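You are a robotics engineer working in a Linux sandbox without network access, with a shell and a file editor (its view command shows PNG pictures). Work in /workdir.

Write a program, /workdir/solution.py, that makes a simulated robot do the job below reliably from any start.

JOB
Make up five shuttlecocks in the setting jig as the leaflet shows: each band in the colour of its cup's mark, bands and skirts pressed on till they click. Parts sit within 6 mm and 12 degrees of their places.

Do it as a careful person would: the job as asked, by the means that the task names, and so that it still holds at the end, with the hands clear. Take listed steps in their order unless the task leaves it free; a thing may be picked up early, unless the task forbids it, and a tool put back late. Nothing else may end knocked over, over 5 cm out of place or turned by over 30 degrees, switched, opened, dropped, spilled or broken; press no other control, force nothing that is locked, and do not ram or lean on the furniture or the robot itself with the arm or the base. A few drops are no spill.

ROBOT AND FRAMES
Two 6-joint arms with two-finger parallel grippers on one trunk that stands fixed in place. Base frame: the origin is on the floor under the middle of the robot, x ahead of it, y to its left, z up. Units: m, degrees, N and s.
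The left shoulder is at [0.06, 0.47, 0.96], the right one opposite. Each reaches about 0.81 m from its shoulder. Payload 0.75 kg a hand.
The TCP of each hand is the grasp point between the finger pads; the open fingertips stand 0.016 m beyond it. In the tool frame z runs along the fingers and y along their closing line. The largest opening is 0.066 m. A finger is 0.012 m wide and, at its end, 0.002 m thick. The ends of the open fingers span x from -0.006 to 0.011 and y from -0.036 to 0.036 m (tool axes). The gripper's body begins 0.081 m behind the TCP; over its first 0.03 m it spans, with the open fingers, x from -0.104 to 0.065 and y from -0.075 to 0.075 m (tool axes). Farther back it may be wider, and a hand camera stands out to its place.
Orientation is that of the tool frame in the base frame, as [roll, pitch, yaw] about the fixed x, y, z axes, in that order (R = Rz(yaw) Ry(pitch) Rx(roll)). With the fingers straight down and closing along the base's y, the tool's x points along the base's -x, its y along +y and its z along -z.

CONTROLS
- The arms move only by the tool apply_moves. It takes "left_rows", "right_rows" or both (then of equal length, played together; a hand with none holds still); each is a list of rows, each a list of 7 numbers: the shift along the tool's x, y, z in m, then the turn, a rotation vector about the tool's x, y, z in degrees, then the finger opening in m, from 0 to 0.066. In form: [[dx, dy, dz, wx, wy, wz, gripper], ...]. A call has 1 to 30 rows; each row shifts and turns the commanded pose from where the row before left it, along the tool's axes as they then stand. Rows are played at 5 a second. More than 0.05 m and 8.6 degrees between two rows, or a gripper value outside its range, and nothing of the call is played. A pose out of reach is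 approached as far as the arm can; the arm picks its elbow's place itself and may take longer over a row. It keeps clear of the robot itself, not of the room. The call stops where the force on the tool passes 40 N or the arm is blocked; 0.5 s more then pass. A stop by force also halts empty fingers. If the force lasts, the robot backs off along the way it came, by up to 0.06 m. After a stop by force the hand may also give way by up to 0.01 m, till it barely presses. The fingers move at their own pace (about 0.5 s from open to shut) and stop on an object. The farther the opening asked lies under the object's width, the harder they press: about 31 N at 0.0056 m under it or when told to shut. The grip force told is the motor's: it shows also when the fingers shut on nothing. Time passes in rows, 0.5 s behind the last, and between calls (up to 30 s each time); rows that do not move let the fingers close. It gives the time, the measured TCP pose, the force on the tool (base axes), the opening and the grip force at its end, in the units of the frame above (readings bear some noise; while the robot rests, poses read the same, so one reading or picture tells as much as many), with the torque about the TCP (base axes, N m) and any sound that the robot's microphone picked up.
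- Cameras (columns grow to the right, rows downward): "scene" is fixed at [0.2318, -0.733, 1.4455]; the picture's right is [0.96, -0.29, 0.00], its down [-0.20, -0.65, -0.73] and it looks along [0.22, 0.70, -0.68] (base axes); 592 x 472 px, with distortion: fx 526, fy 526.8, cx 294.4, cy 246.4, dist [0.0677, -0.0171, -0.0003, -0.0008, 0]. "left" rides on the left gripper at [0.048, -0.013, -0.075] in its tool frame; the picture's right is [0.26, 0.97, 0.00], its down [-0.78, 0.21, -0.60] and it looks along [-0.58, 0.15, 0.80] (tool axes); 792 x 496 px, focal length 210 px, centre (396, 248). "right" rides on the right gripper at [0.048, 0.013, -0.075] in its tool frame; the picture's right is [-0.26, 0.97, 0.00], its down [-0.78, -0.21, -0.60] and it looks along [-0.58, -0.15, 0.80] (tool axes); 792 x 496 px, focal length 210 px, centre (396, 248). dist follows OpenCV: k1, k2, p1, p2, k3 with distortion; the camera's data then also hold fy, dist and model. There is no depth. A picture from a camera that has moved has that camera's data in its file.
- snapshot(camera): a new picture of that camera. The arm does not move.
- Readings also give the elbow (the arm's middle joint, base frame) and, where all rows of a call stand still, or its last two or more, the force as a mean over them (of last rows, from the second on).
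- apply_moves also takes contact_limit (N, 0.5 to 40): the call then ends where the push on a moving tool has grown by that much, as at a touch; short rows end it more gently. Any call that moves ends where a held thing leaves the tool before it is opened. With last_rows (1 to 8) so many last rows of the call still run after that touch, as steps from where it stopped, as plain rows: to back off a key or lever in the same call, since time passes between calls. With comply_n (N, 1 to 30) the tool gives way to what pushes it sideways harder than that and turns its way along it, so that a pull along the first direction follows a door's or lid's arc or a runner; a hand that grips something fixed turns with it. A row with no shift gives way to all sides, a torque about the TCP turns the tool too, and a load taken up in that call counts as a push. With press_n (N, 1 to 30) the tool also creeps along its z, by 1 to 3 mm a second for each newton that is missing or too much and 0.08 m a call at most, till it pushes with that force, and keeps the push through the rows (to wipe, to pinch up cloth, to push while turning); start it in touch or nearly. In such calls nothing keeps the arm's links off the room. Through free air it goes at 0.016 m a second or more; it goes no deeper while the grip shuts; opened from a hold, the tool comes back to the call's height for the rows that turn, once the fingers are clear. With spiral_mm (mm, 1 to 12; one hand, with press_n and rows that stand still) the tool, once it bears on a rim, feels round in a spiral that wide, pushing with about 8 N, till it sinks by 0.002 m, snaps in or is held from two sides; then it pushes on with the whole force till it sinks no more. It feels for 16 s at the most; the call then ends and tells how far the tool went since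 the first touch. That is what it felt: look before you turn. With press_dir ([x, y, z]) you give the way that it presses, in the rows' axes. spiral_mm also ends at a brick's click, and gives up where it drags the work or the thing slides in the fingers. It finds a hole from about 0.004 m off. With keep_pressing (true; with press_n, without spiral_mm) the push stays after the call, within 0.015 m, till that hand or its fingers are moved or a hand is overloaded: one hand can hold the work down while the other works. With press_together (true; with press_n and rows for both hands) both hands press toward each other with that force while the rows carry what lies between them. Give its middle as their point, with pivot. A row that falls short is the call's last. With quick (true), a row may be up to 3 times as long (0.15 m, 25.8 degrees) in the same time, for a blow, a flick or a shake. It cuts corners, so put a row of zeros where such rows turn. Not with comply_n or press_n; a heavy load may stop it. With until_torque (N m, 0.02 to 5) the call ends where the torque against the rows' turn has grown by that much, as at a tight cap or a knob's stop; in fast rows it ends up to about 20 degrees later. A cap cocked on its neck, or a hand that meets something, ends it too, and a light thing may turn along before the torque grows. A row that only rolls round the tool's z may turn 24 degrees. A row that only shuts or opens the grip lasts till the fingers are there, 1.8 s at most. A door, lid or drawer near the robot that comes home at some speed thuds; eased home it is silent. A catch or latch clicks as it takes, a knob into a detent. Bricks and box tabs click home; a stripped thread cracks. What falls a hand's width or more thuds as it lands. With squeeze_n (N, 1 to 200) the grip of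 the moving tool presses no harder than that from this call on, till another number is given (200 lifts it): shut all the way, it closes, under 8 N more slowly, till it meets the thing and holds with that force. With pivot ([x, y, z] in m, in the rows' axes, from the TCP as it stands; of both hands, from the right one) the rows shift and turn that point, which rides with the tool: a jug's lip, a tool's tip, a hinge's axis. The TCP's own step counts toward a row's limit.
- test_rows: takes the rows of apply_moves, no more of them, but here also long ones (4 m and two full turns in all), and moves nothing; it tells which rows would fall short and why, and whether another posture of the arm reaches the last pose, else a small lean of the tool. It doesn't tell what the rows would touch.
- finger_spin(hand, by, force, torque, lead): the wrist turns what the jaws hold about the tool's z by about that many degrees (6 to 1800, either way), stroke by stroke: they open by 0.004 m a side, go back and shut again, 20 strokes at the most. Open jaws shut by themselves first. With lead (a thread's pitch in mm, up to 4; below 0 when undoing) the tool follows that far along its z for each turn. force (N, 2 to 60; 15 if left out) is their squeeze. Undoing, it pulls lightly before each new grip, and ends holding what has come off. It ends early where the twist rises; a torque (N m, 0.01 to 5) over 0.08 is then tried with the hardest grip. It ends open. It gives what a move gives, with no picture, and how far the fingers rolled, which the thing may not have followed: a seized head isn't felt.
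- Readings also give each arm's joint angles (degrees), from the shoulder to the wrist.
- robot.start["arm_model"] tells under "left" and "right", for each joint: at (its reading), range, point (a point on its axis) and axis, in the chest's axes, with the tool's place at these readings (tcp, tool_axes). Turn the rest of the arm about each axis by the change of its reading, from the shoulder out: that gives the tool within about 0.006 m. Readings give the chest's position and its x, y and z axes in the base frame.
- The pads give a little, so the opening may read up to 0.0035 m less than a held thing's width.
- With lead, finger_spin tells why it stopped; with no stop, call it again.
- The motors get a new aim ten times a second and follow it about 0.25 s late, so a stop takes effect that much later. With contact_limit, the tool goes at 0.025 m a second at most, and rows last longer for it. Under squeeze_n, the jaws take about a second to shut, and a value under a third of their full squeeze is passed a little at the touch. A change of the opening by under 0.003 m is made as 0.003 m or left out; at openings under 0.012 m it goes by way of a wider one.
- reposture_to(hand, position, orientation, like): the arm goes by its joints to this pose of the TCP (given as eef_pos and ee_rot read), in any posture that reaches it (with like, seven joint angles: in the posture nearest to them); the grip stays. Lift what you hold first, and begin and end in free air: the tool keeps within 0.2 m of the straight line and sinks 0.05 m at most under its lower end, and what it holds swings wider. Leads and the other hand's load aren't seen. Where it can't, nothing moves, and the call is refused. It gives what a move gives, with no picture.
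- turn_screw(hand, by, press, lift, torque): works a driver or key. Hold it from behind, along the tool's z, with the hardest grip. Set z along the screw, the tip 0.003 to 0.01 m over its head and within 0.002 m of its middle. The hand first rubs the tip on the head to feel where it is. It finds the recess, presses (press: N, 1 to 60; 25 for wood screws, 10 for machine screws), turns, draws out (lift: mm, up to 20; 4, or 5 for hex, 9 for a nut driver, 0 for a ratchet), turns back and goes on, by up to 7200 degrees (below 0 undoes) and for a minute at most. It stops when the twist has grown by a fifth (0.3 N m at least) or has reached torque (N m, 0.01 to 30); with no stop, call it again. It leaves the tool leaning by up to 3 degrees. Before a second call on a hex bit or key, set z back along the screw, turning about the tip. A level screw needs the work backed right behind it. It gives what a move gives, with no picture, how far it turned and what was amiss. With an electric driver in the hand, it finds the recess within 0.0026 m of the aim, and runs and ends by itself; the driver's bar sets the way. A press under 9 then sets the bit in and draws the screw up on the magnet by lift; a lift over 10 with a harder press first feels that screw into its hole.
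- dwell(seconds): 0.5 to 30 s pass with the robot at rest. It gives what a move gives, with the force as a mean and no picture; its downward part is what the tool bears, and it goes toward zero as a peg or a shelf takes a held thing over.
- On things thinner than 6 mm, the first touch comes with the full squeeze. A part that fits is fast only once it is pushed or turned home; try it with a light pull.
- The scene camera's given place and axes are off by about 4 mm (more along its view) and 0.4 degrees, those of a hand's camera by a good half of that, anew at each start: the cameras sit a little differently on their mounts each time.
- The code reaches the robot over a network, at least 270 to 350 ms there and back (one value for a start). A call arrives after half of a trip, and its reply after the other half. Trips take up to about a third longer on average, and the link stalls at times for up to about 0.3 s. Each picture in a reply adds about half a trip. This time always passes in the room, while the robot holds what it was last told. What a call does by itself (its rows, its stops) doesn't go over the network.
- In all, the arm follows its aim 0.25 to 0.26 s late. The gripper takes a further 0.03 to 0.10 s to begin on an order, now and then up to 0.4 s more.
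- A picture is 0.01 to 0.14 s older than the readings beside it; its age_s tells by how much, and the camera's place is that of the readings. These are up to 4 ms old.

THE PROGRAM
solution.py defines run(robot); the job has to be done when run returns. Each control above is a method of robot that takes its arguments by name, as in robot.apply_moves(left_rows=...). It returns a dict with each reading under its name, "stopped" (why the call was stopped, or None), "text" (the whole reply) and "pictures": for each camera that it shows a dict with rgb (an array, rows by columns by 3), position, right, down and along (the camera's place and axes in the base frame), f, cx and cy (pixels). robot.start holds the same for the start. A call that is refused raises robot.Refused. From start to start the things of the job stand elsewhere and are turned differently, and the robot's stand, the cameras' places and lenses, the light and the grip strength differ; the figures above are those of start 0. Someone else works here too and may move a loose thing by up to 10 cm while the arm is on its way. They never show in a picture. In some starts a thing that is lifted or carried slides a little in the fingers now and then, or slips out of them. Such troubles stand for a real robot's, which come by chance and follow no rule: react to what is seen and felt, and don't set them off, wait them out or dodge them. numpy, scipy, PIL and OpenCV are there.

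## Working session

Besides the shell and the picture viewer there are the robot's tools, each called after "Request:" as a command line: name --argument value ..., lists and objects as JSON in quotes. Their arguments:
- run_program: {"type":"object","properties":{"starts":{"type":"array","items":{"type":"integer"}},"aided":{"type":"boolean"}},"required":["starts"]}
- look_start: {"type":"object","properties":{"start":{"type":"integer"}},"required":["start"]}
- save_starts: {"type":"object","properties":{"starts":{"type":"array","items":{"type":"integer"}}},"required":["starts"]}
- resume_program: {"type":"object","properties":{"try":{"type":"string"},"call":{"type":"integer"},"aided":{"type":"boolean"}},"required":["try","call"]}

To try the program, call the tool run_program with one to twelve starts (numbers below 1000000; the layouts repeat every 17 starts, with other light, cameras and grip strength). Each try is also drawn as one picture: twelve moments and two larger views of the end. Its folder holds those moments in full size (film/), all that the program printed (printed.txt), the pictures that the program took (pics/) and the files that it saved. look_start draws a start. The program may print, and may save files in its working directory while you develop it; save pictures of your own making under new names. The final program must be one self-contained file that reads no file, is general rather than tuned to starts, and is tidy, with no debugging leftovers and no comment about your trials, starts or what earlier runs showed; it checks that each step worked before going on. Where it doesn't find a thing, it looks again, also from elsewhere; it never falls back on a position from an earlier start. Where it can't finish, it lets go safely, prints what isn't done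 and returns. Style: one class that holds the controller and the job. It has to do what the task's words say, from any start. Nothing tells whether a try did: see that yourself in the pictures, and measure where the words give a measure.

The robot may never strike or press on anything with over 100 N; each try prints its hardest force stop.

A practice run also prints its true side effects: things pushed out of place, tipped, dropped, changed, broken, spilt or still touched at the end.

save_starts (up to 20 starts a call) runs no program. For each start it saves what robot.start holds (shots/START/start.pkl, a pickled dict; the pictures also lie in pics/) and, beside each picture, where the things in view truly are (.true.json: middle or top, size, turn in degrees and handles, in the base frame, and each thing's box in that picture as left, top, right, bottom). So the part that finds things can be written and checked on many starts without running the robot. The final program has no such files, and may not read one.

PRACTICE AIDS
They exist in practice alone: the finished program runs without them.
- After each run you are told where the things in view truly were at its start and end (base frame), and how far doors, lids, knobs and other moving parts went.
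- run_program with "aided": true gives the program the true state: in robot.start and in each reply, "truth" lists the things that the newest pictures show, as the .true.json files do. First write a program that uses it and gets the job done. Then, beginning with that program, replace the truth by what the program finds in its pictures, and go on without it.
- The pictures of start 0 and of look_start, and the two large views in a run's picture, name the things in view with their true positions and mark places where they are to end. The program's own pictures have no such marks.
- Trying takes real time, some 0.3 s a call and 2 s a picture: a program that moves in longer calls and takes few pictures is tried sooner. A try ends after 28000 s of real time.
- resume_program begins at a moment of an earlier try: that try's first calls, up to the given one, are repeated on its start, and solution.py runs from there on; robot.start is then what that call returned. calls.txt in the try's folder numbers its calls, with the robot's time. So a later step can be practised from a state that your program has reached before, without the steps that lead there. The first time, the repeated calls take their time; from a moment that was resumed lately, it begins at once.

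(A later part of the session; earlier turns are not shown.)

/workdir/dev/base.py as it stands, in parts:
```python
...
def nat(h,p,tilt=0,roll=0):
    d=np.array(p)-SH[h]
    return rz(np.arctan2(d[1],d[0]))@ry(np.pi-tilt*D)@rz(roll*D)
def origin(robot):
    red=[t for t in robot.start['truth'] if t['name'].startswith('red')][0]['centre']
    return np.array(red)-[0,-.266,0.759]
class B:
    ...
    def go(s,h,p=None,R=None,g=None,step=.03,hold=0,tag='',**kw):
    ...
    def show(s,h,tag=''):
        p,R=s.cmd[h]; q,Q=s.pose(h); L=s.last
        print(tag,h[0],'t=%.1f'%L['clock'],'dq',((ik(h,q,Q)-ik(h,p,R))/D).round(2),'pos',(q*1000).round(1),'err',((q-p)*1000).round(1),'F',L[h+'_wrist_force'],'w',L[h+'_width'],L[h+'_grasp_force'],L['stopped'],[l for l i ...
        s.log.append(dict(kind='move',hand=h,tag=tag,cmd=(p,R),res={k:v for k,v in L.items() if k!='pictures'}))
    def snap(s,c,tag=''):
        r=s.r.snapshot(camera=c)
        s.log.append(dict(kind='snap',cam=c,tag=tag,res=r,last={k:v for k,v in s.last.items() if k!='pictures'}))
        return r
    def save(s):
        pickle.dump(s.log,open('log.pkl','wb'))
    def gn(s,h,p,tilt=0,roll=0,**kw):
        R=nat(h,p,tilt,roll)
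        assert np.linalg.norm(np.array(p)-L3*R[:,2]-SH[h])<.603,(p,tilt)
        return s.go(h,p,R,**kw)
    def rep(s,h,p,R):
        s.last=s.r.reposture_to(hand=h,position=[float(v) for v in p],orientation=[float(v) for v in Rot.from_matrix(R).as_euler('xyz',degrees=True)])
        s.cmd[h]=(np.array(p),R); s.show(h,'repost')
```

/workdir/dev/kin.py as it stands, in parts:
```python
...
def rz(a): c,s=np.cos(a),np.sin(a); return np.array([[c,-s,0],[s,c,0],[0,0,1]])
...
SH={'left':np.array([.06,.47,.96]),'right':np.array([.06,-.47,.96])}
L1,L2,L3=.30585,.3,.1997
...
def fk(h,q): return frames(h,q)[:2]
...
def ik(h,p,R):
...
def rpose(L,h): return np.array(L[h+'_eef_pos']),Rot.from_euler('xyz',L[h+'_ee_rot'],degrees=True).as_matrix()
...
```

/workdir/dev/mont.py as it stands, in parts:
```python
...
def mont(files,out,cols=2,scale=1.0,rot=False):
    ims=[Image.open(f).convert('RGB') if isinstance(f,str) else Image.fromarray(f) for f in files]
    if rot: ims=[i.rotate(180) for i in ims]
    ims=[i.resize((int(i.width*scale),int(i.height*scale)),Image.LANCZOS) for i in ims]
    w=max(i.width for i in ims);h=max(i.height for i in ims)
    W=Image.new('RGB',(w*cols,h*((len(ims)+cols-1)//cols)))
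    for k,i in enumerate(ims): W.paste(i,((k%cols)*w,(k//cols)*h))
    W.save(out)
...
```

```bash
cd /workdir; R=$(ls -d runs/* | tail -1); sed 's/ None \[\]//; s/  */ /g' $R/printed.txt | head -76 | sed 's/pos \[[^]]*\]//; s/ w 0.06.*//'
```

```text
still l t=1.1 dq [-0.01 0.04 -0.06 -0. 0.02 -0.01]  err [ 0. -0.2 0. ] F [-1.3, 2.3, -1.2]
 l t=3.3 dq [-0.09 0.81 -0.36 -0.43 0.06 0.06]  err [ 0.1 -2.4 -4. ] F [8.7, -6.5, -0.5]
big3 l t=4.6 dq [ 0.19 -0.2 0.36 -0.82 -0.16 0.62]  err [-1.6 0.2 -0.5] F [-7.5, 5.1, -1.8]
big0 l t=5.9 dq [ 0.22 0.88 -0.48 -0.11 0.5 0.61]  err [ 1.4 0.6 -4.4] F [8.6, -8.0, 0.1]
big-3 l t=7.1 dq [ 0.09 0.62 -0.15 -0.05 0.11 0.39]  err [ 0.7 0.2 -3.9] F [8.6, -7.4, 0.4]
big0 l t=8.3 dq [ 0.08 -0.73 0.86 -0.78 -0.23 0.18]  err [-3.7 1.2 0.6] F [-7.5, 5.7, -2.4]
repost l t=9.4 dq [ 0.08 0.2 0.84 -0.19 -0.04 -0.04]  err [-3.4 2.8 -6.5] F [-6.6, 6.5, -1.1]
big3 l t=10.6 dq [-0.31 -0.14 1.16 -0.17 -0.1 -0.54]  err [-6.4 1.1 -5.6] F [-7.7, 6.0, -1.6]
big0 l t=11.8 dq [-0.05 1.15 0.73 0.19 -0.18 0.06]  err [ -2.8 2.4 -12.8] F [8.4, -7.0, -0.2]
big-3 l t=13.0 dq [ 0.02 1.33 -0.01 0.19 0.66 -0. ]  err [ -1.3 1.9 -10.8] F [7.8, -7.5, -0.7]
big0 l t=14.2 dq [-0.24 0.29 0.72 -0.1 0.09 -0.31]  err [-4.6 1. -6.6] F [-7.4, 5.5, -2.3]
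still r t=15.4 dq [-0. -0.03 0.03 0. -0.01 0.1 ]  err [-0.1 -0.1 0. ] F [1.4, 0.2, 0.8]
 r t=17.5 dq [ 0.53 0.53 -0.56 -0.3 0.33 0.53]  err [0.4 2.7 0.2] F [6.0, 5.4, 1.4]
big3 r t=18.5 dq [-0.29 -0.68 0.67 -0.44 -0.07 -0.18]  err [-1. -4.1 -0.3] F [-4.7, -3.2, -3.1]
big0 r t=19.6 dq [-0.17 0.46 -0.75 0.49 0.69 -0.2 ]  err [1.2 1.3 1.3] F [6.4, 4.6, 1.2]
big-3 r t=20.6 dq [ 0.35 0.63 -0.92 0.04 0.58 0.42]  err [1.6 3.1 1.7] F [5.8, 4.9, 0.9]
big0 r t=21.6 dq [-0.27 -0.74 0.49 -0.06 0.15 -0.39]  err [-1.6 -3. 0.7] F [-5.5, -3.4, -3.1]
repost r t=22.6 dq [-0.26 0.05 0.4 0.12 0.15 -0.32]  err [-1.6 -2.4 -2.8] F [-2.3, -1.1, 1.3]
big3 r t=23.6 dq [ 0.11 -0.26 1.15 -0.53 -0.19 0.37]  err [-4. -4.2 -5.1] F [-5.7, -2.7, -2.2]
big0 r t=24.8 dq [ 0.37 1.1 -0.18 0.02 0.49 0.53]  err [-1.8 1.1 -5.1] F [6.3, 5.4, 1.0]
big-3 r t=25.8 dq [ 0.61 0.94 -0.27 0.11 0.55 0.76]  err [-2.1 2.5 -3.8] F [6.2, 4.1, 1.5]
big0 r t=26.8 dq [ 0.87 0.14 0.83 -1.06 -0.05 1.2 ]  err [-4.6 -1.1 -5.5] F [-5.3, -4.9, -3.2]
 l t=27.8 dq [-0.26 0.34 -0.16 -0.04 0.32 -0.17]  err [-1.6 -1.4 -2. ] F [1.2, -2.4, 3.5]
st0.0 l t=28.8 dq [-0.21 0.42 -0.12 -0.07 0.2 -0.1 ]  err [-1.3 -1.2 -2.7] F [0.4, -1.0, 4.8]
st0.3 l t=29.9 dq [-0.36 0.64 0.05 0.21 -0.19 -0.22]  err [-1.5 -1.7 -4.9] F [2.9, -3.1, 1.7]
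st0.6 l t=30.9 dq [-0.11 1.01 0.1 -0.1 -0.42 0.11]  err [-0.6 -0.9 -7.6] F [5.2, -4.1, 0.2]
st0.9 l t=31.9 dq [ 0.18 1.3 0.24 -0.4 -0.35 0.47]  err [ -0.8 1.1 -10.6] F [7.6, -6.5, -2.1]
st1.2 l t=33.1 dq [-0.1 1.37 0.25 -0.34 -0.35 0.12]  err [ -2.1 -0.4 -11.2] F [8.7, -7.1, -2.1]
st1.5 l t=34.1 dq [ 0.1 1.52 0.06 -0.49 -0.22 0.39]  err [ -0.9 0.1 -11.3] F [7.6, -6.2, -2.8]
st1.8 l t=35.1 dq [-0.08 1.44 -0.02 -0.33 0.01 0.08]  err [ -1.7 -0.5 -10.4] F [8.2, -6.6, -2.5]
st2.1 l t=36.1 dq [-0.12 1.18 0.3 -0.35 -0.37 -0.08]  err [-2.2 -0.5 -9.9] F [8.2, -6.7, -2.0]
st2.4 l t=37.2 dq [-0.12 1.37 -0.01 -0.06 0.02 -0.39]  err [-1.4 -0.2 -9.9] F [7.6, -5.7, -2.8]
st2.7 l t=38.2 dq [ 0.06 1.45 -0.06 -0.37 0.03 0.47]  err [ -1. 0.1 -10.2] F [9.0, -6.6, -2.9]
st3.0 l t=39.2 dq [-0.26 1.55 -0.09 -0.16 -0.26 -0.02]  err [ -1.1 -2. -10.3] F [7.9, -6.6, -2.3]
st2.7 l t=40.3 dq [ 0.03 1.26 0.2 0.19 0.07 -0.25]  err [ -1.5 1.9 -10.2] F [6.4, -5.0, -1.7]
st2.4 l t=41.4 dq [-0.07 0.9 0.56 0.4 0.39 -0.37]  err [ -3.9 3.5 -10. ] F [-2.9, 2.5, -4.3]
st2.1 l t=42.5 dq [ 0.11 0.59 0.84 0.23 0.25 -0.06]  err [-4.2 4.8 -9.2] F [-2.5, 2.0, -0.2]
st1.8 l t=43.5 dq [0.28 0.26 0.97 0.05 0.08 0.24]  err [-3.7 5.3 -7.4] F [-5.0, 4.3, -0.3]
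st1.5 l t=44.5 dq [ 0.34 0.11 1.13 -0.32 -0. 0.5 ]  err [-4.3 5.4 -7.3] F [-5.6, 4.1, -0.5]
st1.2 l t=45.6 dq [ 0.04 0.24 1.11 -0.01 0.01 0.12]  err [-5.2 4.3 -8.1] F [-6.2, 5.7, 0.3]
st0.9 l t=46.6 dq [-0.02 0.29 0.79 0.33 0.3 -0.05]  err [-4.2 4.1 -6.9] F [-6.5, 5.8, -0.8]
st0.6 l t=47.6 dq [0.16 0.12 1.06 0.09 0.21 0.23]  err [-4.6 5.3 -7.1] F [-7.2, 5.0, 0.4]
st0.3 l t=48.8 dq [ 0.13 0.15 0.95 -0.02 0.4 0.14]  err [-4.9 5. -7. ] F [-7.1, 5.3, 0.5]
st0.0 l t=49.8 dq [-0. 0.31 0.78 0.23 0.51 -0.03]  err [-4.7 4.4 -7.4] F [-6.5, 6.1, 0.9]
st-0.3 l t=50.9 dq [0.19 0.25 0.85 0.03 0.4 0.16]  err [-4.1 5.2 -7.2] F [-6.9, 5.8, 0.5]
st-0.6 l t=51.9 dq [0.1 0.3 0.82 0.27 0.38 0.04]  err [-4. 5. -7.5] F [-6.6, 7.2, 0.8]
wait l t=54.6 dq [ 0.05 0.39 0.74 0.29 0.27 -0.02]  err [-3.6 4.3 -7.6] F [-6.3, 5.9, 0.6]
 l t=57.4 dq [ 0.1 0.42 1.16 0.03 -0.08 -0.2 ]  err [ -1.3 4.2 -13.2] F [-11.2, 17.5, -0.5]
st0.0 l t=58.4 dq [ 0.1 0.51 0.92 0.03 -0.03 -0.2 ]  err [ -1. 3.7 -12.7] F [-11.8, 17.5, -0.2]
st0.3 l t=59.4 dq [-0.18 0.8 0.54 0.32 -0.04 -0.36]  err [ -2.6 1.4 -13.4] F [-2.1, 2.0, 1.5]
st0.6 l t=60.5 dq [-0.16 1.09 0.25 -0.01 0.26 -0.28]  err [ -3.2 1.2 -15.3] F [-11.4, 16.7, -2.1]
st0.9 l t=61.5 dq [-0.19 1.49 -0.25 0.12 0.14 -0.29]  err [ -2.3 -0.1 -16.3] F [2.8, -3.4, 0.6]
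st1.2 l t=62.5 dq [-0.13 1.61 0.15 -0.15 0.4 -0.11]  err [ -3.7 1.8 -21. ] F [-5.5, 8.9, -2.8]
st1.5 l t=63.5 dq [-0.18 2.1 -0.01 -0.22 0.36 -0.14]  err [ -4.2 1.3 -25.5] F [12.6, -17.0, -0.1]
st1.8 l t=64.6 dq [-0.02 2.31 0.31 -0.41 -0.1 0.06]  err [ -3.3 2.1 -29.4] F [13.4, -19.2, -3.1]
st2.1 l t=65.6 dq [-0.19 2.3 0.63 -0.15 -0.45 -0.12]  err [ -4.3 1.4 -30.8] F [15.0, -20.6, -2.2]
st2.4 l t=66.6 dq [-0.14 2.47 0.63 0.11 -0.56 -0.27]  err [ -3.2 2. -32.5] F [6.0, -8.5, -4.0]
st2.7 l t=67.8 dq [-0.02 2.67 0.22 -0.27 0.31 0.1 ]  err [ -3.7 3.3 -33.5] F [-0.2, 0.7, -5.2]
st3.0 l t=68.8 dq [-0.25 2.39 0.24 -0.14 0.03 -0.23]  err [ -4.8 0.9 -29.8] F [14.9, -21.7, -1.7]
st2.7 l t=69.9 dq [ 0.06 2.07 0.61 0.29 0.27 -0. ]  err [ -2. 5.2 -29.1] F [1.4, -2.4, -2.6]
st2.4 l t=70.9 dq [0.08 1.75 0.85 0.23 0.4 0.08]  err [ -2.4 6. -27.3] F [-4.1, 5.4, -3.4]
st2.1 l t=71.9 dq [0.05 1.49 1.01 0.34 0.43 0.01]  err [ -2.6 6.3 -25.5] F [-3.8, 5.0, -2.3]
st1.8 l t=72.9 dq [0.06 1.18 1.28 0.49 0.4 0.04]  err [ -2.5 7. -23.7] F [-3.0, 5.8, -1.8]
st1.5 l t=73.9 dq [ 0.11 0.85 0.92 -0.04 0.55 0.16]  err [ -2.4 5.4 -17.6] F [-7.1, 10.3, -0.7]
st1.2 l t=75.0 dq [-0.08 0.66 0.94 0.25 0.64 -0.05]  err [ -3.6 4.7 -15.7] F [-10.6, 13.4, -0.2]
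st0.9 l t=76.1 dq [-0.02 0.35 1.23 0.32 0.09 -0.02]  err [ -2.3 4.3 -13.1] F [-4.6, 6.7, 1.6]
st0.6 l t=77.2 dq [-0.07 0.02 1.63 0.55 -0.47 -0.24]  err [ -1.9 3.8 -11. ] F [-5.1, 7.9, 3.4]
st0.3 l t=78.2 dq [ 0.09 0.03 1.6 0.32 -0.34 -0.05]  err [ -1. 4.8 -11.2] F [-3.7, 4.1, 2.2]
st0.0 l t=79.3 dq [0.16 0.3 1.21 0.22 0.08 0.06]  err [ -0.6 5.3 -12.5] F [-12.1, 16.4, -0.4]
st-0.3 l t=80.3 dq [ 0.05 0.51 0.83 0.25 0.56 -0.06]  err [ -1.8 4.8 -13.2] F [-11.8, 17.4, -0.6]
st-0.6 l t=81.3 dq [ 0. 0.13 1.36 0.48 0.21 -0.09]  err [ -1.9 5.2 -11.7] F [-8.5, 12.8, 0.4]
wait l t=84.0 dq [-0.03 0.15 1.33 0.5 0.22 -0.12]  err [ -2.1 5. -11.8] F [-8.5, 13.0, 0.8]
 l t=87.4 dq [ 0.11 1.03 -0.2 -0.22 0.27 0.08]  err [-0.1 0. -4.9] F [6.9, -6.6, -1.2]
 r t=89.4 dq [ 0.23 0.08 1. -0. -0.28 -0.13]  err [-5.3 0.6 -5.1] F [-9.3, -1.6, -1.5] w 0.0 25.7
 r t=91.0 dq [ 0.13 0.13 0.03 -0.14 0.04 0.07]  err [-0.8 0.4 -1. ] F [2.7, 0.6, 3.5] w 0.0 25.5
contact r t=94.0 dq [ 0.17 -7.23 0.83 -0.32 6.6 0.36]  err [-0.9 0.3 46.3] F [0.7, 0.9, 3.5] w 0.0 25.9 stopped in row 11 (right hand): the force on the tool changed by as much as was asked; the commanded pose now lies on the row's line, as far along as the tool got ["stopped in row 11 (right hand): the force on the tool changed by as much as was asked; the commanded pose now lies on the row's line, as far along as the tool got"]
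```

```bash
cd /workdir; R=$(ls -d runs/* | tail -1); sed 's/ None \[\]//; s/  */ /g' $R/printed.txt | sed -n 77,86p | cut -c1-160
cat dev/kin.py dev/base.py > solution.py; cat >> solution.py <<'E'
def run(robot):
    b=B(robot); o=origin(robot)
    try:
        h='left'; p=np.array([.4,.2,.92])
        b.rep(h,p,nat(h,p,20)); q0=ik(h,*b.cmd[h])
        for i in range(12): b.go(h,tag='zero')
        for st in (0.002,0.05,.15):
            for i in range(20):
                q0=q0+st*D*np.array([1,0,0,0,0,0]); b.go(h,*fk(h,q0),tag='w%g'%st)
        for i in range(20):
            q0=q0+(-1)**i*3*D*np.array([1,0,0,0,0,0]); b.go(h,*fk(h,q0),tag='alt1row')
        for i in range(20):
            q0=q0+(-1)**i*3*D*np.array([1,0,0,0,0,0]); b.go(h,*fk(h,q0),tag='alt6row',step=.004)
        for i in range(20):
            q0=q0+(-1)**i*3*D*np.array([1,0,0,0,0,0]); b.go(h,*fk(h,q0),tag='althold',hold=3)
        for i in range(20):
            q0=q0+(-1)**i*20*D*np.array([1,0,0,0,0,0]); b.go(h,*fk(h,q0),tag='altbig')
    finally: b.save()
E
```

```text
still r t=95.2 dq [ 0.17 -7.23 0.83 -0.32 6.6 0.36] pos [ 439.1 -399.7 756.3] err [-0.9 0.3 46.3] F [0.1, -0.4, 4.1] w 0.0 25.8
up r t=96.4 dq [ 0.3 -5.49 -0.48 -0.26 7.18 0.52] pos [ 434.7 -399.6 808.8] err [-5.3 0.4 38.8] F [-2.0, -0.4, -5.2] w 0.0 26.0
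repost r t=97.5 dq [ 0.22 0.13 0.02 -0.14 0.16 0.15] pos [ 438.8 -399.1 799.1] err [-1.2 0.9 -0.9] F [0.7, 0.5, 2.8] w 0.0 26.5
press r t=98.7 dq [0.15 0.11 0.05 0. 0.14 0.09] pos [ 438.6 -399.2 763.1] err [-1.4 0.8 -0.9] F [1.9, 1.1, 3.1] w 0.0 25.2
press r t=99.8 dq [ 0.13 0.2 0.1 0. -0. 0.07] pos [ 438.4 -399.4 756.3] err [-1.6 0.6 -1.7] F [1.2, 0.6, 4.7] w 0.0 25.6
press r t=100.8 dq [ 0.11 -0.7 0.22 0. 0.58 0.05] pos [ 438.7 -399.5 756. ] err [-1.3 0.5 4. ] F [-3.7, 0.0, 23.4] w 0.0 26.4
press r t=101.8 dq [ 0.07 -1.63 0.31 0. 1.32 0.01] pos [ 438.9 -399.7 756. ] err [-1.1 0.3 10. ] F [-12.5, -2.4, 38.6] w 0.0 26.4
press r t=103.4 dq [ 0.45 -2.56 0.33 -0.17 1.93 0.42] pos [ 439.7 -397.3 756.2] err [-0.3 2.7 16.2] F [-2.9, 0.0, 13.7] w 0.0 0.1
press r t=104.4 dq [ 0.42 -3.5 0.47 -0.17 2.63 0.39] pos [ 439.9 -397.5 756.1] err [-0.1 2.5 22.1] F [-11.7, -1.8, 27.9] w 0.0 0.0
press r t=105.6 dq [ 0.49 -4.45 0.65 -0.33 3.41 0.59] pos [ 439.6 -397.4 756. ] err [-0.4 2.6 28. ] F [-0.1, 0.1, 5.1] w 0.0 0.1 stopped in row 1 (right hand): 
```

Request:
run_program --starts '[1]' --aided true

```text
start 1: the program ran to its end; ended at 211 s after 153 calls; force stops 0; side effects: none; picture: runs/006_start1/film.png
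truly, at the start (base frame, m): blank cork middle [0.335, 0.166, 0.757], turned -90.0 degrees; setting cone middle [0.592, -0.209, 0.775], turned -96.0 degrees; blank cork middle [0.335, 0.118, 0.757], turned -90.0 degrees; setting cone middle [0.392, -0.291, 0.775], turned -61.0 degrees; blank cork middle [0.335, 0.07, 0.757], turned -90.0 degrees; setting cone middle [0.563, -0.405, 0.775], turned 138.0 degrees; blank cork middle [0.335, 0.022, 0.757], turned -90.0 degrees; setting cone middle [0.585, -0.108, 0.775], turned 31.0 degrees; blank cork middle [0.335, -0.026, 0.757], turned -90.0 degrees; setting cone middle [0.622, -0.308, 0.775], turned -14.0 degrees; green speed band middle [0.335, -0.22, 0.759], turned 90.0 degrees; glued skirt middle [0.4, 0.258, 0.781], turned 90.0 degrees; blue speed band middle [0.335, -0.124, 0.759], turned 90.0 degrees; glued skirt middle [0.49, 0.258, 0.781], turned 90.0 degrees; red speed band middle [0.335, -0.316, 0.759], turned 90.0 degrees; glued skirt middle [0.355, 0.342, 0.781], turned 90.0 degrees
truly, at the end (base frame, m): blank cork middle [0.335, 0.166, 0.757], turned -90.0 degrees; setting cone middle [0.592, -0.209, 0.775], turned -96.0 degrees; blank cork middle [0.335, 0.118, 0.757], turned -90.0 degrees; setting cone middle [0.392, -0.291, 0.775], turned -61.0 degrees; blank cork middle [0.335, 0.07, 0.757], turned -90.0 degrees; setting cone middle [0.563, -0.405, 0.775], turned 138.0 degrees; blank cork middle [0.335, 0.022, 0.757], turned -90.0 degrees; setting cone middle [0.585, -0.108, 0.775], turned 31.0 degrees; blank cork middle [0.335, -0.026, 0.757], turned -90.0 degrees; setting cone middle [0.622, -0.308, 0.775], turned -14.0 degrees; green speed band middle [0.335, -0.22, 0.759], turned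 90.0 degrees; glued skirt middle [0.4, 0.258, 0.781], turned 90.0 degrees; blue speed band middle [0.335, -0.124, 0.759], turned 90.0 degrees; glued skirt middle [0.49, 0.258, 0.781], turned 90.0 degrees; red speed band middle [0.335, -0.316, 0.759], turned 90.0 degrees; glued skirt middle [0.355, 0.342, 0.781], turned 90.0 degrees
r [-7.2  1.8 -9.5] F [-7.7, 2.2, -1.2] w 0.066 0.0 None []
altbig l t=178.4 dq [-0.19  0.07  1.88  0.15 -0.45 -0.4 ] pos [409.7 229.1 909.2] err [ -8.5   4.5 -10.8] F [-4.8, 2.8, -2.9] w 0.066 0.1 None []
altbig l t=180.4 dq [ 0.14  0.28  1.08  0.04 -0.16  0.18] pos [475.  364.5 911.9] err [-5.5  2.6 -8.1] F [-8.8, 1.9, -1.2] w 0.066 0.0 None []
altbig l t=182.4 dq [ 0.27  0.37  1.25 -0.18 -0.32  0.18] pos [413.7 229.6 910.4] err [-4.5  5.  -9.6] F [-5.8, 2.5, -2.0] w 0.066 0.1 None []
altbig l t=184.4 dq [ 0.19  0.26  1.51 -0.14 -0.68  0.37] pos [474.2 364.7 910.1] err [-6.3  2.8 -9.9] F [-8.0, 2.2, -1.9] w 0.066 0.2 None []
altbig l t=186.4 dq [-0.44 -0.01  1.76  0.42 -0.65 -0.84] pos [410.2 227.3 910.7] err [-8.   2.7 -9.3] F [-6.0, 2.8, -0.7] w 0.066 0.1 None []
altbig l t=188.4 dq [-0.24  0.18  1.62  0.13 -0.79 -0.33] pos [473.4 362.2 910.3] err [-7.1  0.3 -9.7] F [-8.2, 1.4, -1.1] w 0.066 0.1 None []
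altbig l t=190.5 dq [-0.19  0.21  1.26  0.05 -0.27 -0.13] pos [412.  227.3 911.5] err [-6.2  2.7 -8.5] F [-6.1, 4.9, -2.9] w 0.066 0.1 None []
altbig l t=192.5 dq [ 0.05  0.24  1.47 -0.17 -0.7   0.44] pos [474.3 363.5 910.6] err [-6.2  1.6 -9.4] F [-9.7, 2.1, -1.0] w 0.066 0.1 None []
altbig l t=194.5 dq [ 0.05  0.39  1.41 -0.02  0.2   0.05] pos [410.8 230.1 908.8] err [ -7.4   5.5 -11.2] F [-2.3, 1.1, -3.5] w 0.066 0.1 None []
altbig l t=196.6 dq [ 0.11  0.29  1.27 -0.14 -0.37  0.39] pos [474.4 364.  910.9] err [-6.1  2.1 -9.1] F [-7.6, 1.7, 0.8] w 0.066 0.1 None []
altbig l t=198.8 dq [-0.22  0.17  1.86  0.37 -0.53 -0.4 ] pos [410.1 229.2 908.7] err [ -8.1   4.6 -11.3] F [-3.3, 3.3, -4.1] w 0.066 0.1 None []
altbig l t=200.8 dq [-0.25  0.06  1.73  0.13 -0.08 -0.06] pos [470.6 362.9 909.8] err [ -9.9   1.  -10.2] F [-3.6, 0.5, -1.6] w 0.066 0.1 None []
altbig l t=203.0 dq [-0.26  0.15  1.22  0.33 -0.26 -0.61] pos [412.3 227.2 912.2] err [-5.9  2.6 -7.8] F [-6.3, 5.2, -0.2] w 0.066 0.1 None []
altbig l t=205.0 dq [ 0.02  0.03  1.89 -0.05 -0.71  0.14] pos [472.1 364.1 909.8] err [ -8.4   2.2 -10.2] F [-8.8, 2.5, -1.4] w 0.066 0.0 None []
altbig l t=207.1 dq [-0.16  0.35  0.91  0.19 -0.16 -0.21] pos [413.6 226.8 912.3] err [-4.6  2.2 -7.7] F [-7.1, 6.1, -1.5] w 0.066 0.0 None []
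altbig l t=209.1 dq [ 0.02  0.05  1.37  0.   -0.22  0.29] pos [473.5 363.9 912. ] err [-7.  2. -8.] F [-8.1, 2.6, 0.3] w 0.066 0.0 None []
altbig l t=211.1 dq [ 0.02 -0.17  1.4  -0.25 -0.02  0.1 ] pos [411.4 228.7 913.3] err [-6.8  4.1 -6.7] F [-7.2, 4.1, -0.8] w 0.066 0.1 None []
```

```bash
cd /workdir; R=$(ls -d runs/* | tail -1); python3 - $R <<'E'
import sys; sys.path.insert(0,'/workdir/dev')
from kin import *
import pickle,itertools
np.set_printoptions(suppress=True,linewidth=250,precision=1)
log=[l for l in pickle.load(open(sys.argv[1]+'/log.pkl','rb')) if l['kind']=='move']
for tag,g in itertools.groupby(log,lambda l:l['tag']):
    E=[]
    for l in g:
        h=l['hand'];L=l['res'];p,R=rpose(L,h);q=ik(h,p,R);Z=rz(q[0])
        E.append(np.r_[Z.T@(p-l['cmd'][0])*1000,Z.T@Rot.from_matrix(R@l['cmd'][1].T).as_rotvec()/D,Z.T@L[h+'_wrist_force']])
    E=np.array(E);print(tag)
    for k in (0,1,2,3,6):print('  ','rtzabcFGH'[k],E[:,k])
E
```

```text
repost
   r [-2.1]
   t [-0.7]
   z [-11.9]
   a [-0.1]
   F [11.]
zero
   r [-2.1 -2.1 -2.1 -2.1 -2.1 -2.1 -2.1 -2.1 -2.1 -2.1 -2.1 -2.1]
   t [-0.7 -0.7 -0.7 -0.7 -0.7 -0.7 -0.7 -0.7 -0.7 -0.7 -0.7 -0.7]
   z [-12. -12. -12. -12. -12. -12. -12. -12. -12. -12. -12. -12.]
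   a [-0.1 -0.1 -0.1 -0.1 -0.1 -0.1 -0.1 -0.1 -0.1 -0.1 -0.1 -0.1]
   F [10.9 11.1 11.4 12.5 10.8 11.1 11.  10.5 11.1 11.5 10.5 11.9]
w0.002
   r [-2.1 -2.1 -2.1 -2.1 -2.1 -2.1 -2.1 -2.1 -2.1 -2.1 -2.1 -2.1 -2.1 -2.1 -2.1 -2.1 -2.1 -2.1 -2.1 -2.1]
   t [-0.7 -0.7 -0.7 -0.7 -0.8 -0.8 -0.8 -0.8 -0.8 -0.8 -0.8 -0.9 -0.9 -0.9 -0.9 -0.9 -0.9 -1.  -1.  -1. ]
   z [-12. -12. -12. -12. -12. -12. -12. -12. -12. -12. -12. -12. -12. -12. -12. -12. -12. -12. -12. -12.]
   a [-0.1 -0.1 -0.1 -0.1 -0.1 -0.1 -0.1 -0.1 -0.1 -0.1 -0.1 -0.1 -0.1 -0.1 -0.1 -0.1 -0.1 -0.1 -0.1 -0.1]
   F [12.5 11.4 11.6 11.2 10.5 11.3 12.2 11.9 11.8 11.4 11.5 11.5 11.4 10.6 11.6 11.3 10.6 10.1 11.2 10.7]
w0.05
   r [-2.6 -2.6 -2.6 -2.6 -2.6 -2.6 -2.6 -2.7 -3.3 -3.3 -3.3 -3.3 -3.5 -3.5 -3.5 -3.5 -3.3 -2.6 -2.6 -2.6]
   t [-1.  -0.7 -1.1 -0.8 -0.5 -0.9 -1.3 -0.1 -0.5 -0.9 -1.2 -1.6 -0.4 -0.8 -1.1 -1.5 -0.8 -0.8 -1.2 -1.1]
   z [-12.  -11.9 -11.9 -12.2 -12.2 -12.2 -12.2 -12.3 -12.5 -12.5 -12.5 -12.5 -12.5 -12.5 -12.5 -12.5 -12.3 -12.2 -12.2 -12.1]
   a [-0.1 -0.2 -0.2 -0.2 -0.2 -0.2 -0.2  0.2  0.2  0.2  0.3  0.3  0.3  0.3  0.3  0.3  0.3  0.3  0.3  0.3]
   F [10.   9.8  9.2  6.2 10.1 10.9  8.7  3.3  4.   2.9  5.3  4.3  3.   2.4  4.5  5.4  4.6  9.5  9.   9.6]
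w0.15
   r [-2.4 -2.4 -2.5 -2.5 -2.5 -2.4 -2.4 -2.9 -3.  -3.3 -3.3 -3.1 -3.3 -2.8 -2.8 -2.8 -2.9 -3.  -3.3 -3.5]
   t [-0.4 -0.5 -0.4 -1.5 -1.7 -0.5 -1.1 -1.5 -0.8 -1.2 -1.6 -2.  -1.3 -1.  -1.5 -1.7 -1.1 -0.7 -0.8 -1.8]
   z [-11.9 -11.9 -11.7 -11.7 -12.  -12.1 -12.1 -12.1 -11.9 -12.  -12.2 -12.2 -12.3 -12.3 -12.3 -12.3 -12.2 -12.3 -12.3 -12.3]
   a [ 0.3  0.2  0.2  0.2  0.2  0.1  0.1  0.1  0.   0.  -0.  -0.1 -0.1  0.1 -0.  -0.  -0.1 -0.2 -0.   0.1]
   F [7.4 6.2 3.7 1.7 2.5 3.8 6.5 5.  8.6 5.3 7.8 6.5 5.  5.7 5.6 5.2 6.7 7.5 1.9 6.5]
alt1row
   r [-4.5 -5.5 -6.1 -6.2 -5.9 -5.9 -5.7 -5.1 -5.  -6.3 -5.4 -5.7 -4.6 -4.5 -4.7 -4.8 -5.4 -5.8 -5.9 -5.9]
   t [-0.6  1.  -0.5  1.9  0.5 -0.8 -2.7 -3.  -2.4 -1.2 -1.  -1.9 -1.6 -2.3 -1.6  0.1 -1.9  0.7 -0.8 -0.9]
   z [-14.1 -14.5 -14.6 -14.  -13.9 -14.1 -13.8 -13.8 -13.7 -14.1 -13.7 -13.7 -13.2 -12.9 -13.1 -13.1 -13.2 -13.6 -13.4 -13.3]
   a [-0.   0.   0.1 -0.2  0.1 -0.  -0.1  0.2 -0.1  0.1 -0.  -0.  -0.   0.2  0.1 -0.1  0.1  0.  -0.1  0.2]
   F [10.5  3.2  5.7  4.8  3.1  3.5  5.1  3.4  3.8  3.5  6.2 -4.7  0.9 -1.9  0.7  3.2  4.3  3.1  4.3  2.3]
alt6row
   r [-5.3 -6.2 -6.1 -4.9 -4.8 -5.8 -5.7 -5.9 -5.8 -5.7 -5.2 -4.7 -5.7 -4.4 -5.5 -5.6 -5.  -5.2 -5.3 -6.1]
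   t [-2.5 -0.4 -1.9  0.6 -1.2  0.9 -1.8  0.7 -1.8  1.1 -2.1  2.  -2.2  1.4  0.4  0.8 -1.3  1.4 -3.1  1.2]
   z [-13.2 -13.5 -13.5 -13.  -13.1 -13.3 -13.4 -13.5 -13.4 -13.2 -13.2 -13.  -13.3 -13.2 -13.3 -13.4 -12.8 -13.3 -13.1 -13.5]
   a [-0.1 -0.1 -0.1 -0.  -0.  -0.  -0.1  0.   0.1 -0.1  0.1  0.   0.2  0.1 -0.1 -0.1 -0.1 -0.1  0.2 -0.1]
   F [ 4.6  4.4 -0.3  6.   5.1 -2.9  0.9  0.8  1.1 -2.8 -1.5  6.7 -1.3  1.9  1.2  6.  -0.6 -2.1  1.7 -1.8]
althold
   r [-6.3 -6.2 -5.4 -5.3 -5.5 -4.6 -5.2 -5.8 -5.7 -5.6 -6.4 -6.2 -5.  -5.  -4.8 -4.7 -4.6 -4.6 -4.7 -4.7]
   t [-0.6 -0.5  0.2 -1.   0.1  1.3  0.2  1.   0.7  2.4  1.8 -0.5 -0.7  1.3 -1.  -1.  -0.8 -0.8 -1.4 -2.5]
   z [-13.3 -13.4 -13.1 -13.3 -13.4 -13.1 -12.9 -13.4 -13.3 -11.5 -11.4 -11.7 -11.1 -11.3 -11.  -11.2 -11.  -11.2 -11.1 -11.2]
   a [-0.   0.  -0.1 -0.1  0.1  0.   0.2 -0.1  0.2  0.1 -0.2  0.2  0.1  0.1 -0.1  0.2 -0.   0.3  0.1  0.1]
   F [ 0.7  0.6  6.5  8.4  0.7  7.1  0.9  1.6  3.9  9.1  0.7  1.9  8.   4.2  6.5  5.1  5.5  1.   3.1 -0.4]
altbig
   r [-7.2 -4.3 -7.4 -9.5 -6.  -6.5 -6.8 -8.1 -6.9 -6.6 -6.4 -9.2 -6.4 -9.2 -9.8 -6.3 -8.7 -5.  -7.3 -7.9]
   t [-1.3  0.5 -0.1 -1.1  1.1  1.6  1.1 -2.4 -1.5 -1.3 -0.   0.4  0.5 -0.8 -1.6 -1.2  0.  -0.8  0.2 -0.5]
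   z [ -9.8  -8.4  -9.5 -10.8  -8.1  -9.6  -9.9  -9.3  -9.7  -8.5  -9.4 -11.2  -9.1 -11.3 -10.2  -7.8 -10.2  -7.7  -8.   -6.7]
   a [ 0.1 -0.1  0.  -0.   0.1 -0.1  0.   0.1 -0.  -0.   0.   0.   0.   0.2  0.1  0.1  0.   0.1  0.1 -0.2]
   F [-8.1 -9.1 -8.  -5.5 -9.  -6.2 -8.3 -6.5 -8.3 -7.8 -9.9 -2.5 -7.8 -4.6 -3.6 -8.1 -9.1 -9.3 -8.5 -8.3]
```

```bash
cd /workdir; cat dev/kin.py dev/base.py > solution.py; cat >> solution.py <<'E'
def run(robot):
    b=B(robot); o=origin(robot)
    b.show=lambda h,tag='':b.log.append(dict(kind='move',hand=h,tag=tag,cmd=b.cmd[h],res={k:v for k,v in b.last.items() if k!='pictures'}))
    rng=np.random.default_rng(int(robot.start['left_eef_pos'][0]*1e4))
    def ok(h,p,t): return np.linalg.norm(p-L3*nat(h,p,t)[:,2]-SH[h])<.595
    try:
        b.rep('right',[.25,-.45,1.0],nat('right',[.25,-.45,1.0]))
        b.rep('left',[.3,.3,1.0],nat('left',[.3,.3,1.0]))
        for h in('left','right'):
            T={'left':[(0,.216,.80),(0,.12,.80),(0,.024,.80),(.125,.2,.81),(.125,.12,.81),(.125,.04,.81),(.125,-.04,.82),(.125,-.04,.87),(.125,.12,.88),(.065,.308,.865),(.155,.308,.865),(.02,.392,.865),(.2,.392,.865),(.11,.392,.90),(.06,.2,.95),(.06,.05,.95)],
               'right':[(0,-.266,.85),(0,-.17,.85),(0,-.074,.80),(0,.024,.81),(.125,-.12,.85),(.125,-.04,.81),(.125,.0,.82),(.1,-.2,.95),(.1,-.05,.95),(.2,-.3,.9)]}[h]
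            for t in T:
                p=o+t; tilts=[a for a in (0,10,20,30) if ok(h,p,a)]
                if not tilts: continue
                a=rng.choice(tilts)
                up=p.copy(); up[2]=max(.9,p[2])
                while not ok(h,up,a): up[:2]+=(SH[h]-up)[:2]*.02
                b.gn(h,up,a); b.gn(h,p+[0,0,.008],a,hold=1); b.snap(h,'cal')
                b.gn(h,up,a)
            p=np.array([.3,.45 if h=='left' else -.45,1.0]); b.gn(h,p)
    finally: b.save()
E
cat > dev/cam.py <<'E'
import numpy as np, cv2
def camR(c):
    R=np.array([c['right'],c['down'],c['along']],float).T
    u,_,v=np.linalg.svd(R); return u@v
def proj(c,P,R=None,t=None):
    R=camR(c) if R is None else R; t=np.array(c['position']) if t is None else t
    X=(P-t)@R; z=np.maximum(X[...,2],1e-3); x=X[...,0]/z;y=X[...,1]/z
    if 'dist' in c:
        k1,k2,p1,p2,k3=c['dist'];r=np.minimum(x*x+y*y,2);k=1+k1*r+k2*r*r+k3*r**3
        x,y=x*k+2*p1*x*y+p2*(r+2*x*x),y*k+p1*(r+2*y*y)+2*p2*x*y
    return np.stack([c['f']*x+c['cx']-.5,c.get('fy',c['f'])*y+c['cy']-.5],-1)
def rect(c,o,z,res=.001,xr=(.28,-.08),yr=(.46,-.33),R=None,t=None):
    X,Y=np.meshgrid(np.arange(xr[0],xr[1],-res),np.arange(yr[0],yr[1],-res),indexing='ij')
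    uv=proj(c,np.stack([X+o[0],Y+o[1],X*0+z],-1),R,t).astype(np.float32)
    return cv2.remap(c['rgb'],uv[...,0],uv[...,1],cv2.INTER_CUBIC)
E
python3 - <<'E'
import sys; sys.path.insert(0,'/workdir/dev')
from cam import *; from mont import mont
import pickle
ims=[]
for s,o in((9,(.335,-.05)),(7,(.435,.05))):
    d=pickle.load(open(f'/workdir/shots/{s}/start.pkl','rb'))
    im=rect(d['pictures']['scene'],o,.746,.0005).copy()
    for x in np.arange(-.05,.28,.05):
        for y in np.arange(-.3,.46,.05):
            u,v=int(round((.46-y)*2000)),int(round((.28-x)*2000)); cv2.drawMarker(im,(u,v),(255,255,0),0,7)
            if abs(x-.25)<1e-6: cv2.putText(im,'%d'%round(y*1000),(u,v-6),0,.4,(255,255,0))
            if abs(y+.3)<1e-6: cv2.putText(im,'%d'%round(x*1000),(u+6,v+12),0,.4,(255,255,0))
    ims.append(im)
mont(ims,'/workdir/pics/a.png',1)
E
```

```text
(no output)
```

Request:
run_program --starts '[1,11,3]' --aided true

```text
start 1: the program ran to its end; ended at 142 s after 108 calls; force stops 0; side effects: none; picture: runs/007_start1/film.png
truly, at the start (base frame, m): blank cork middle [0.335, 0.166, 0.757], turned -90.0 degrees; setting cone middle [0.592, -0.209, 0.775], turned -96.0 degrees; blank cork middle [0.335, 0.118, 0.757], turned -90.0 degrees; setting cone middle [0.392, -0.291, 0.775], turned -61.0 degrees; blank cork middle [0.335, 0.07, 0.757], turned -90.0 degrees; setting cone middle [0.563, -0.405, 0.775], turned 138.0 degrees; blank cork middle [0.335, 0.022, 0.757], turned -90.0 degrees; setting cone middle [0.585, -0.108, 0.775], turned 31.0 degrees; blank cork middle [0.335, -0.026, 0.757], turned -90.0 degrees; setting cone middle [0.622, -0.308, 0.775], turned -14.0 degrees; green speed band middle [0.335, -0.22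, 0.759], turned 90.0 degrees; glued skirt middle [0.4, 0.258, 0.781], turned 90.0 degrees; blue speed band middle [0.335, -0.124, 0.759], turned 90.0 degrees; glued skirt middle [0.49, 0.258, 0.781], turned 90.0 degrees; red speed band middle [0.335, -0.316, 0.759], turned 90.0 degrees; glued skirt middle [0.355, 0.342, 0.781], turned 90.0 degrees
truly, at the end (base frame, m): blank cork middle [0.335, 0.166, 0.757], turned -90.0 degrees; setting cone middle [0.592, -0.209, 0.775], turned -96.0 degrees; blank cork middle [0.335, 0.118, 0.757], turned -90.0 degrees; setting cone middle [0.392, -0.291, 0.775], turned -61.0 degrees; blank cork middle [0.335, 0.07, 0.757], turned -90.0 degrees; setting cone middle [0.563, -0.405, 0.775], turned 138.0 degrees; blank cork middle [0.335, 0.022, 0.757], turned -90.0 degrees; setting cone middle [0.585, -0.108, 0.775], turned 31.0 degrees; blank cork middle [0.335, -0.026, 0.757], turned -90.0 degrees; setting cone middle [0.622, -0.308, 0.775], turned -14.0 degrees; green speed band middle [0.335, -0.22, 0.759], turned 90.0 degrees; glued skirt middle [0.4, 0.258, 0.781], turned 90.0 degrees; blue speed band middle [0.335, -0.124, 0.759], turned 90.0 degrees; glued skirt middle [0.49, 0.258, 0.781], turned 90.0 degrees; red speed band middle [0.335, -0.316, 0.759], turned 90.0 degrees; glued skirt middle [0.355, 0.342, 0.781], turned 90.0 degrees

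start 11: the program ran to its end; ended at 143 s after 108 calls; force stops 0; side effects: none; picture: runs/007_start11/film.png
truly, at the start (base frame, m): blank cork middle [0.385, 0.216, 0.757], turned -90.0 degrees; setting cone middle [0.699, -0.345, 0.775], turned 23.0 degrees; blank cork middle [0.385, 0.168, 0.757], turned -90.0 degrees; setting cone middle [0.452, -0.296, 0.775], turned 135.0 degrees; blank cork middle [0.385, 0.12, 0.757], turned -90.0 degrees; setting cone middle [0.554, -0.229, 0.775], turned -142.0 degrees; blank cork middle [0.385, 0.072, 0.757], turned -90.0 degrees; setting cone middle [0.709, -0.42, 0.775], turned -35.0 degrees; blank cork middle [0.385, 0.024, 0.757], turned -90.0 degrees; setting cone middle [0.568, -0.316, 0.775], turned -35.0 degrees; green speed band middle [0.385, -0.17, 0.759], turned 90.0 degrees; glued skirt middle [0.45, 0.308, 0.781], turned 90.0 degrees; blue speed band middle [0.385, -0.074, 0.759], turned 90.0 degrees; glued skirt middle [0.54, 0.308, 0.781], turned 90.0 degrees; red speed band middle [0.385, -0.266, 0.759], turned 90.0 degrees; glued skirt middle [0.405, 0.392, 0.781], turned 90.0 degrees
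truly, at the end (base frame, m): blank cork middle [0.385, 0.216, 0.757], turned -90.0 degrees; setting cone middle [0.699, -0.345, 0.775], turned 23.0 degrees; blank cork middle [0.385, 0.168, 0.757], turned -90.0 degrees; setting cone middle [0.452, -0.296, 0.775], turned 135.0 degrees; blank cork middle [0.385, 0.12, 0.757], turned -90.0 degrees; setting cone middle [0.554, -0.229, 0.775], turned -142.0 degrees; blank cork middle [0.385, 0.072, 0.757], turned -90.0 degrees; setting cone middle [0.709, -0.42, 0.775], turned -35.0 degrees; blank cork middle [0.385, 0.024, 0.757], turned -90.0 degrees; setting cone middle [0.568, -0.316, 0.775], turned -35.0 degrees; green speed band middle [0.385, -0.17, 0.759], turned 90.0 degrees; glued skirt middle [0.45, 0.308, 0.781], turned 90.0 degrees; blue speed band middle [0.385, -0.074, 0.759], turned 90.0 degrees; glued skirt middle [0.54, 0.308, 0.781], turned 90.0 degrees; red speed band middle [0.385, -0.266, 0.759], turned 90.0 degrees; glued skirt middle [0.405, 0.392, 0.781], turned 90.0 degrees

start 3: the program ran to its end; ended at 146 s after 104 calls; force stops 0; side effects: none; picture: runs/007_start3/film.png
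truly, at the start (base frame, m): blank cork middle [0.435, 0.266, 0.757], turned -90.0 degrees; setting cone middle [0.669, 0.176, 0.775], turned 62.0 degrees; blank cork middle [0.435, 0.218, 0.757], turned -90.0 degrees; setting cone middle [0.377, -0.277, 0.775], turned 101.0 degrees; blank cork middle [0.435, 0.17, 0.757], turned -90.0 degrees; setting cone middle [0.663, -0.051, 0.775], turned 115.0 degrees; blank cork middle [0.435, 0.122, 0.757], turned -90.0 degrees; setting cone middle [0.692, -0.276, 0.775], turned 158.0 degrees; blank cork middle [0.435, 0.074, 0.757], turned -90.0 degrees; setting cone middle [0.45, -0.324, 0.775], turned -146.0 degrees; green speed band middle [0.435, -0.12, 0.759], turned 90.0 degrees; glued skirt middle [0.5, 0.358, 0.781], turned 90.0 degrees; blue speed band middle [0.435, -0.024, 0.759], turned 90.0 degrees; glued skirt middle [0.59, 0.358, 0.781], turned 90.0 degrees; red speed band middle [0.435, -0.216, 0.759], turned 90.0 degrees; glued skirt middle [0.455, 0.442, 0.781], turned 90.0 degrees
truly, at the end (base frame, m): blank cork middle [0.435, 0.266, 0.757], turned -90.0 degrees; setting cone middle [0.669, 0.176, 0.775], turned 62.0 degrees; blank cork middle [0.435, 0.218, 0.757], turned -90.0 degrees; setting cone middle [0.377, -0.277, 0.775], turned 101.0 degrees; blank cork middle [0.435, 0.17, 0.757], turned -90.0 degrees; setting cone middle [0.663, -0.051, 0.775], turned 115.0 degrees; blank cork middle [0.435, 0.122, 0.757], turned -90.0 degrees; setting cone middle [0.692, -0.276, 0.775], turned 158.0 degrees; blank cork middle [0.435, 0.074, 0.757], turned -90.0 degrees; setting cone middle [0.45, -0.324, 0.775], turned -146.0 degrees; green speed band middle [0.435, -0.12, 0.759], turned 90.0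 degrees; glued skirt middle [0.5, 0.358, 0.781], turned 90.0 degrees; blue speed band middle [0.435, -0.024, 0.759], turned 90.0 degrees; glued skirt middle [0.59, 0.358, 0.781], turned 90.0 degrees; red speed band middle [0.435, -0.216, 0.759], turned 90.0 degrees; glued skirt middle [0.455, 0.442, 0.781], turned 90.0 degrees
```

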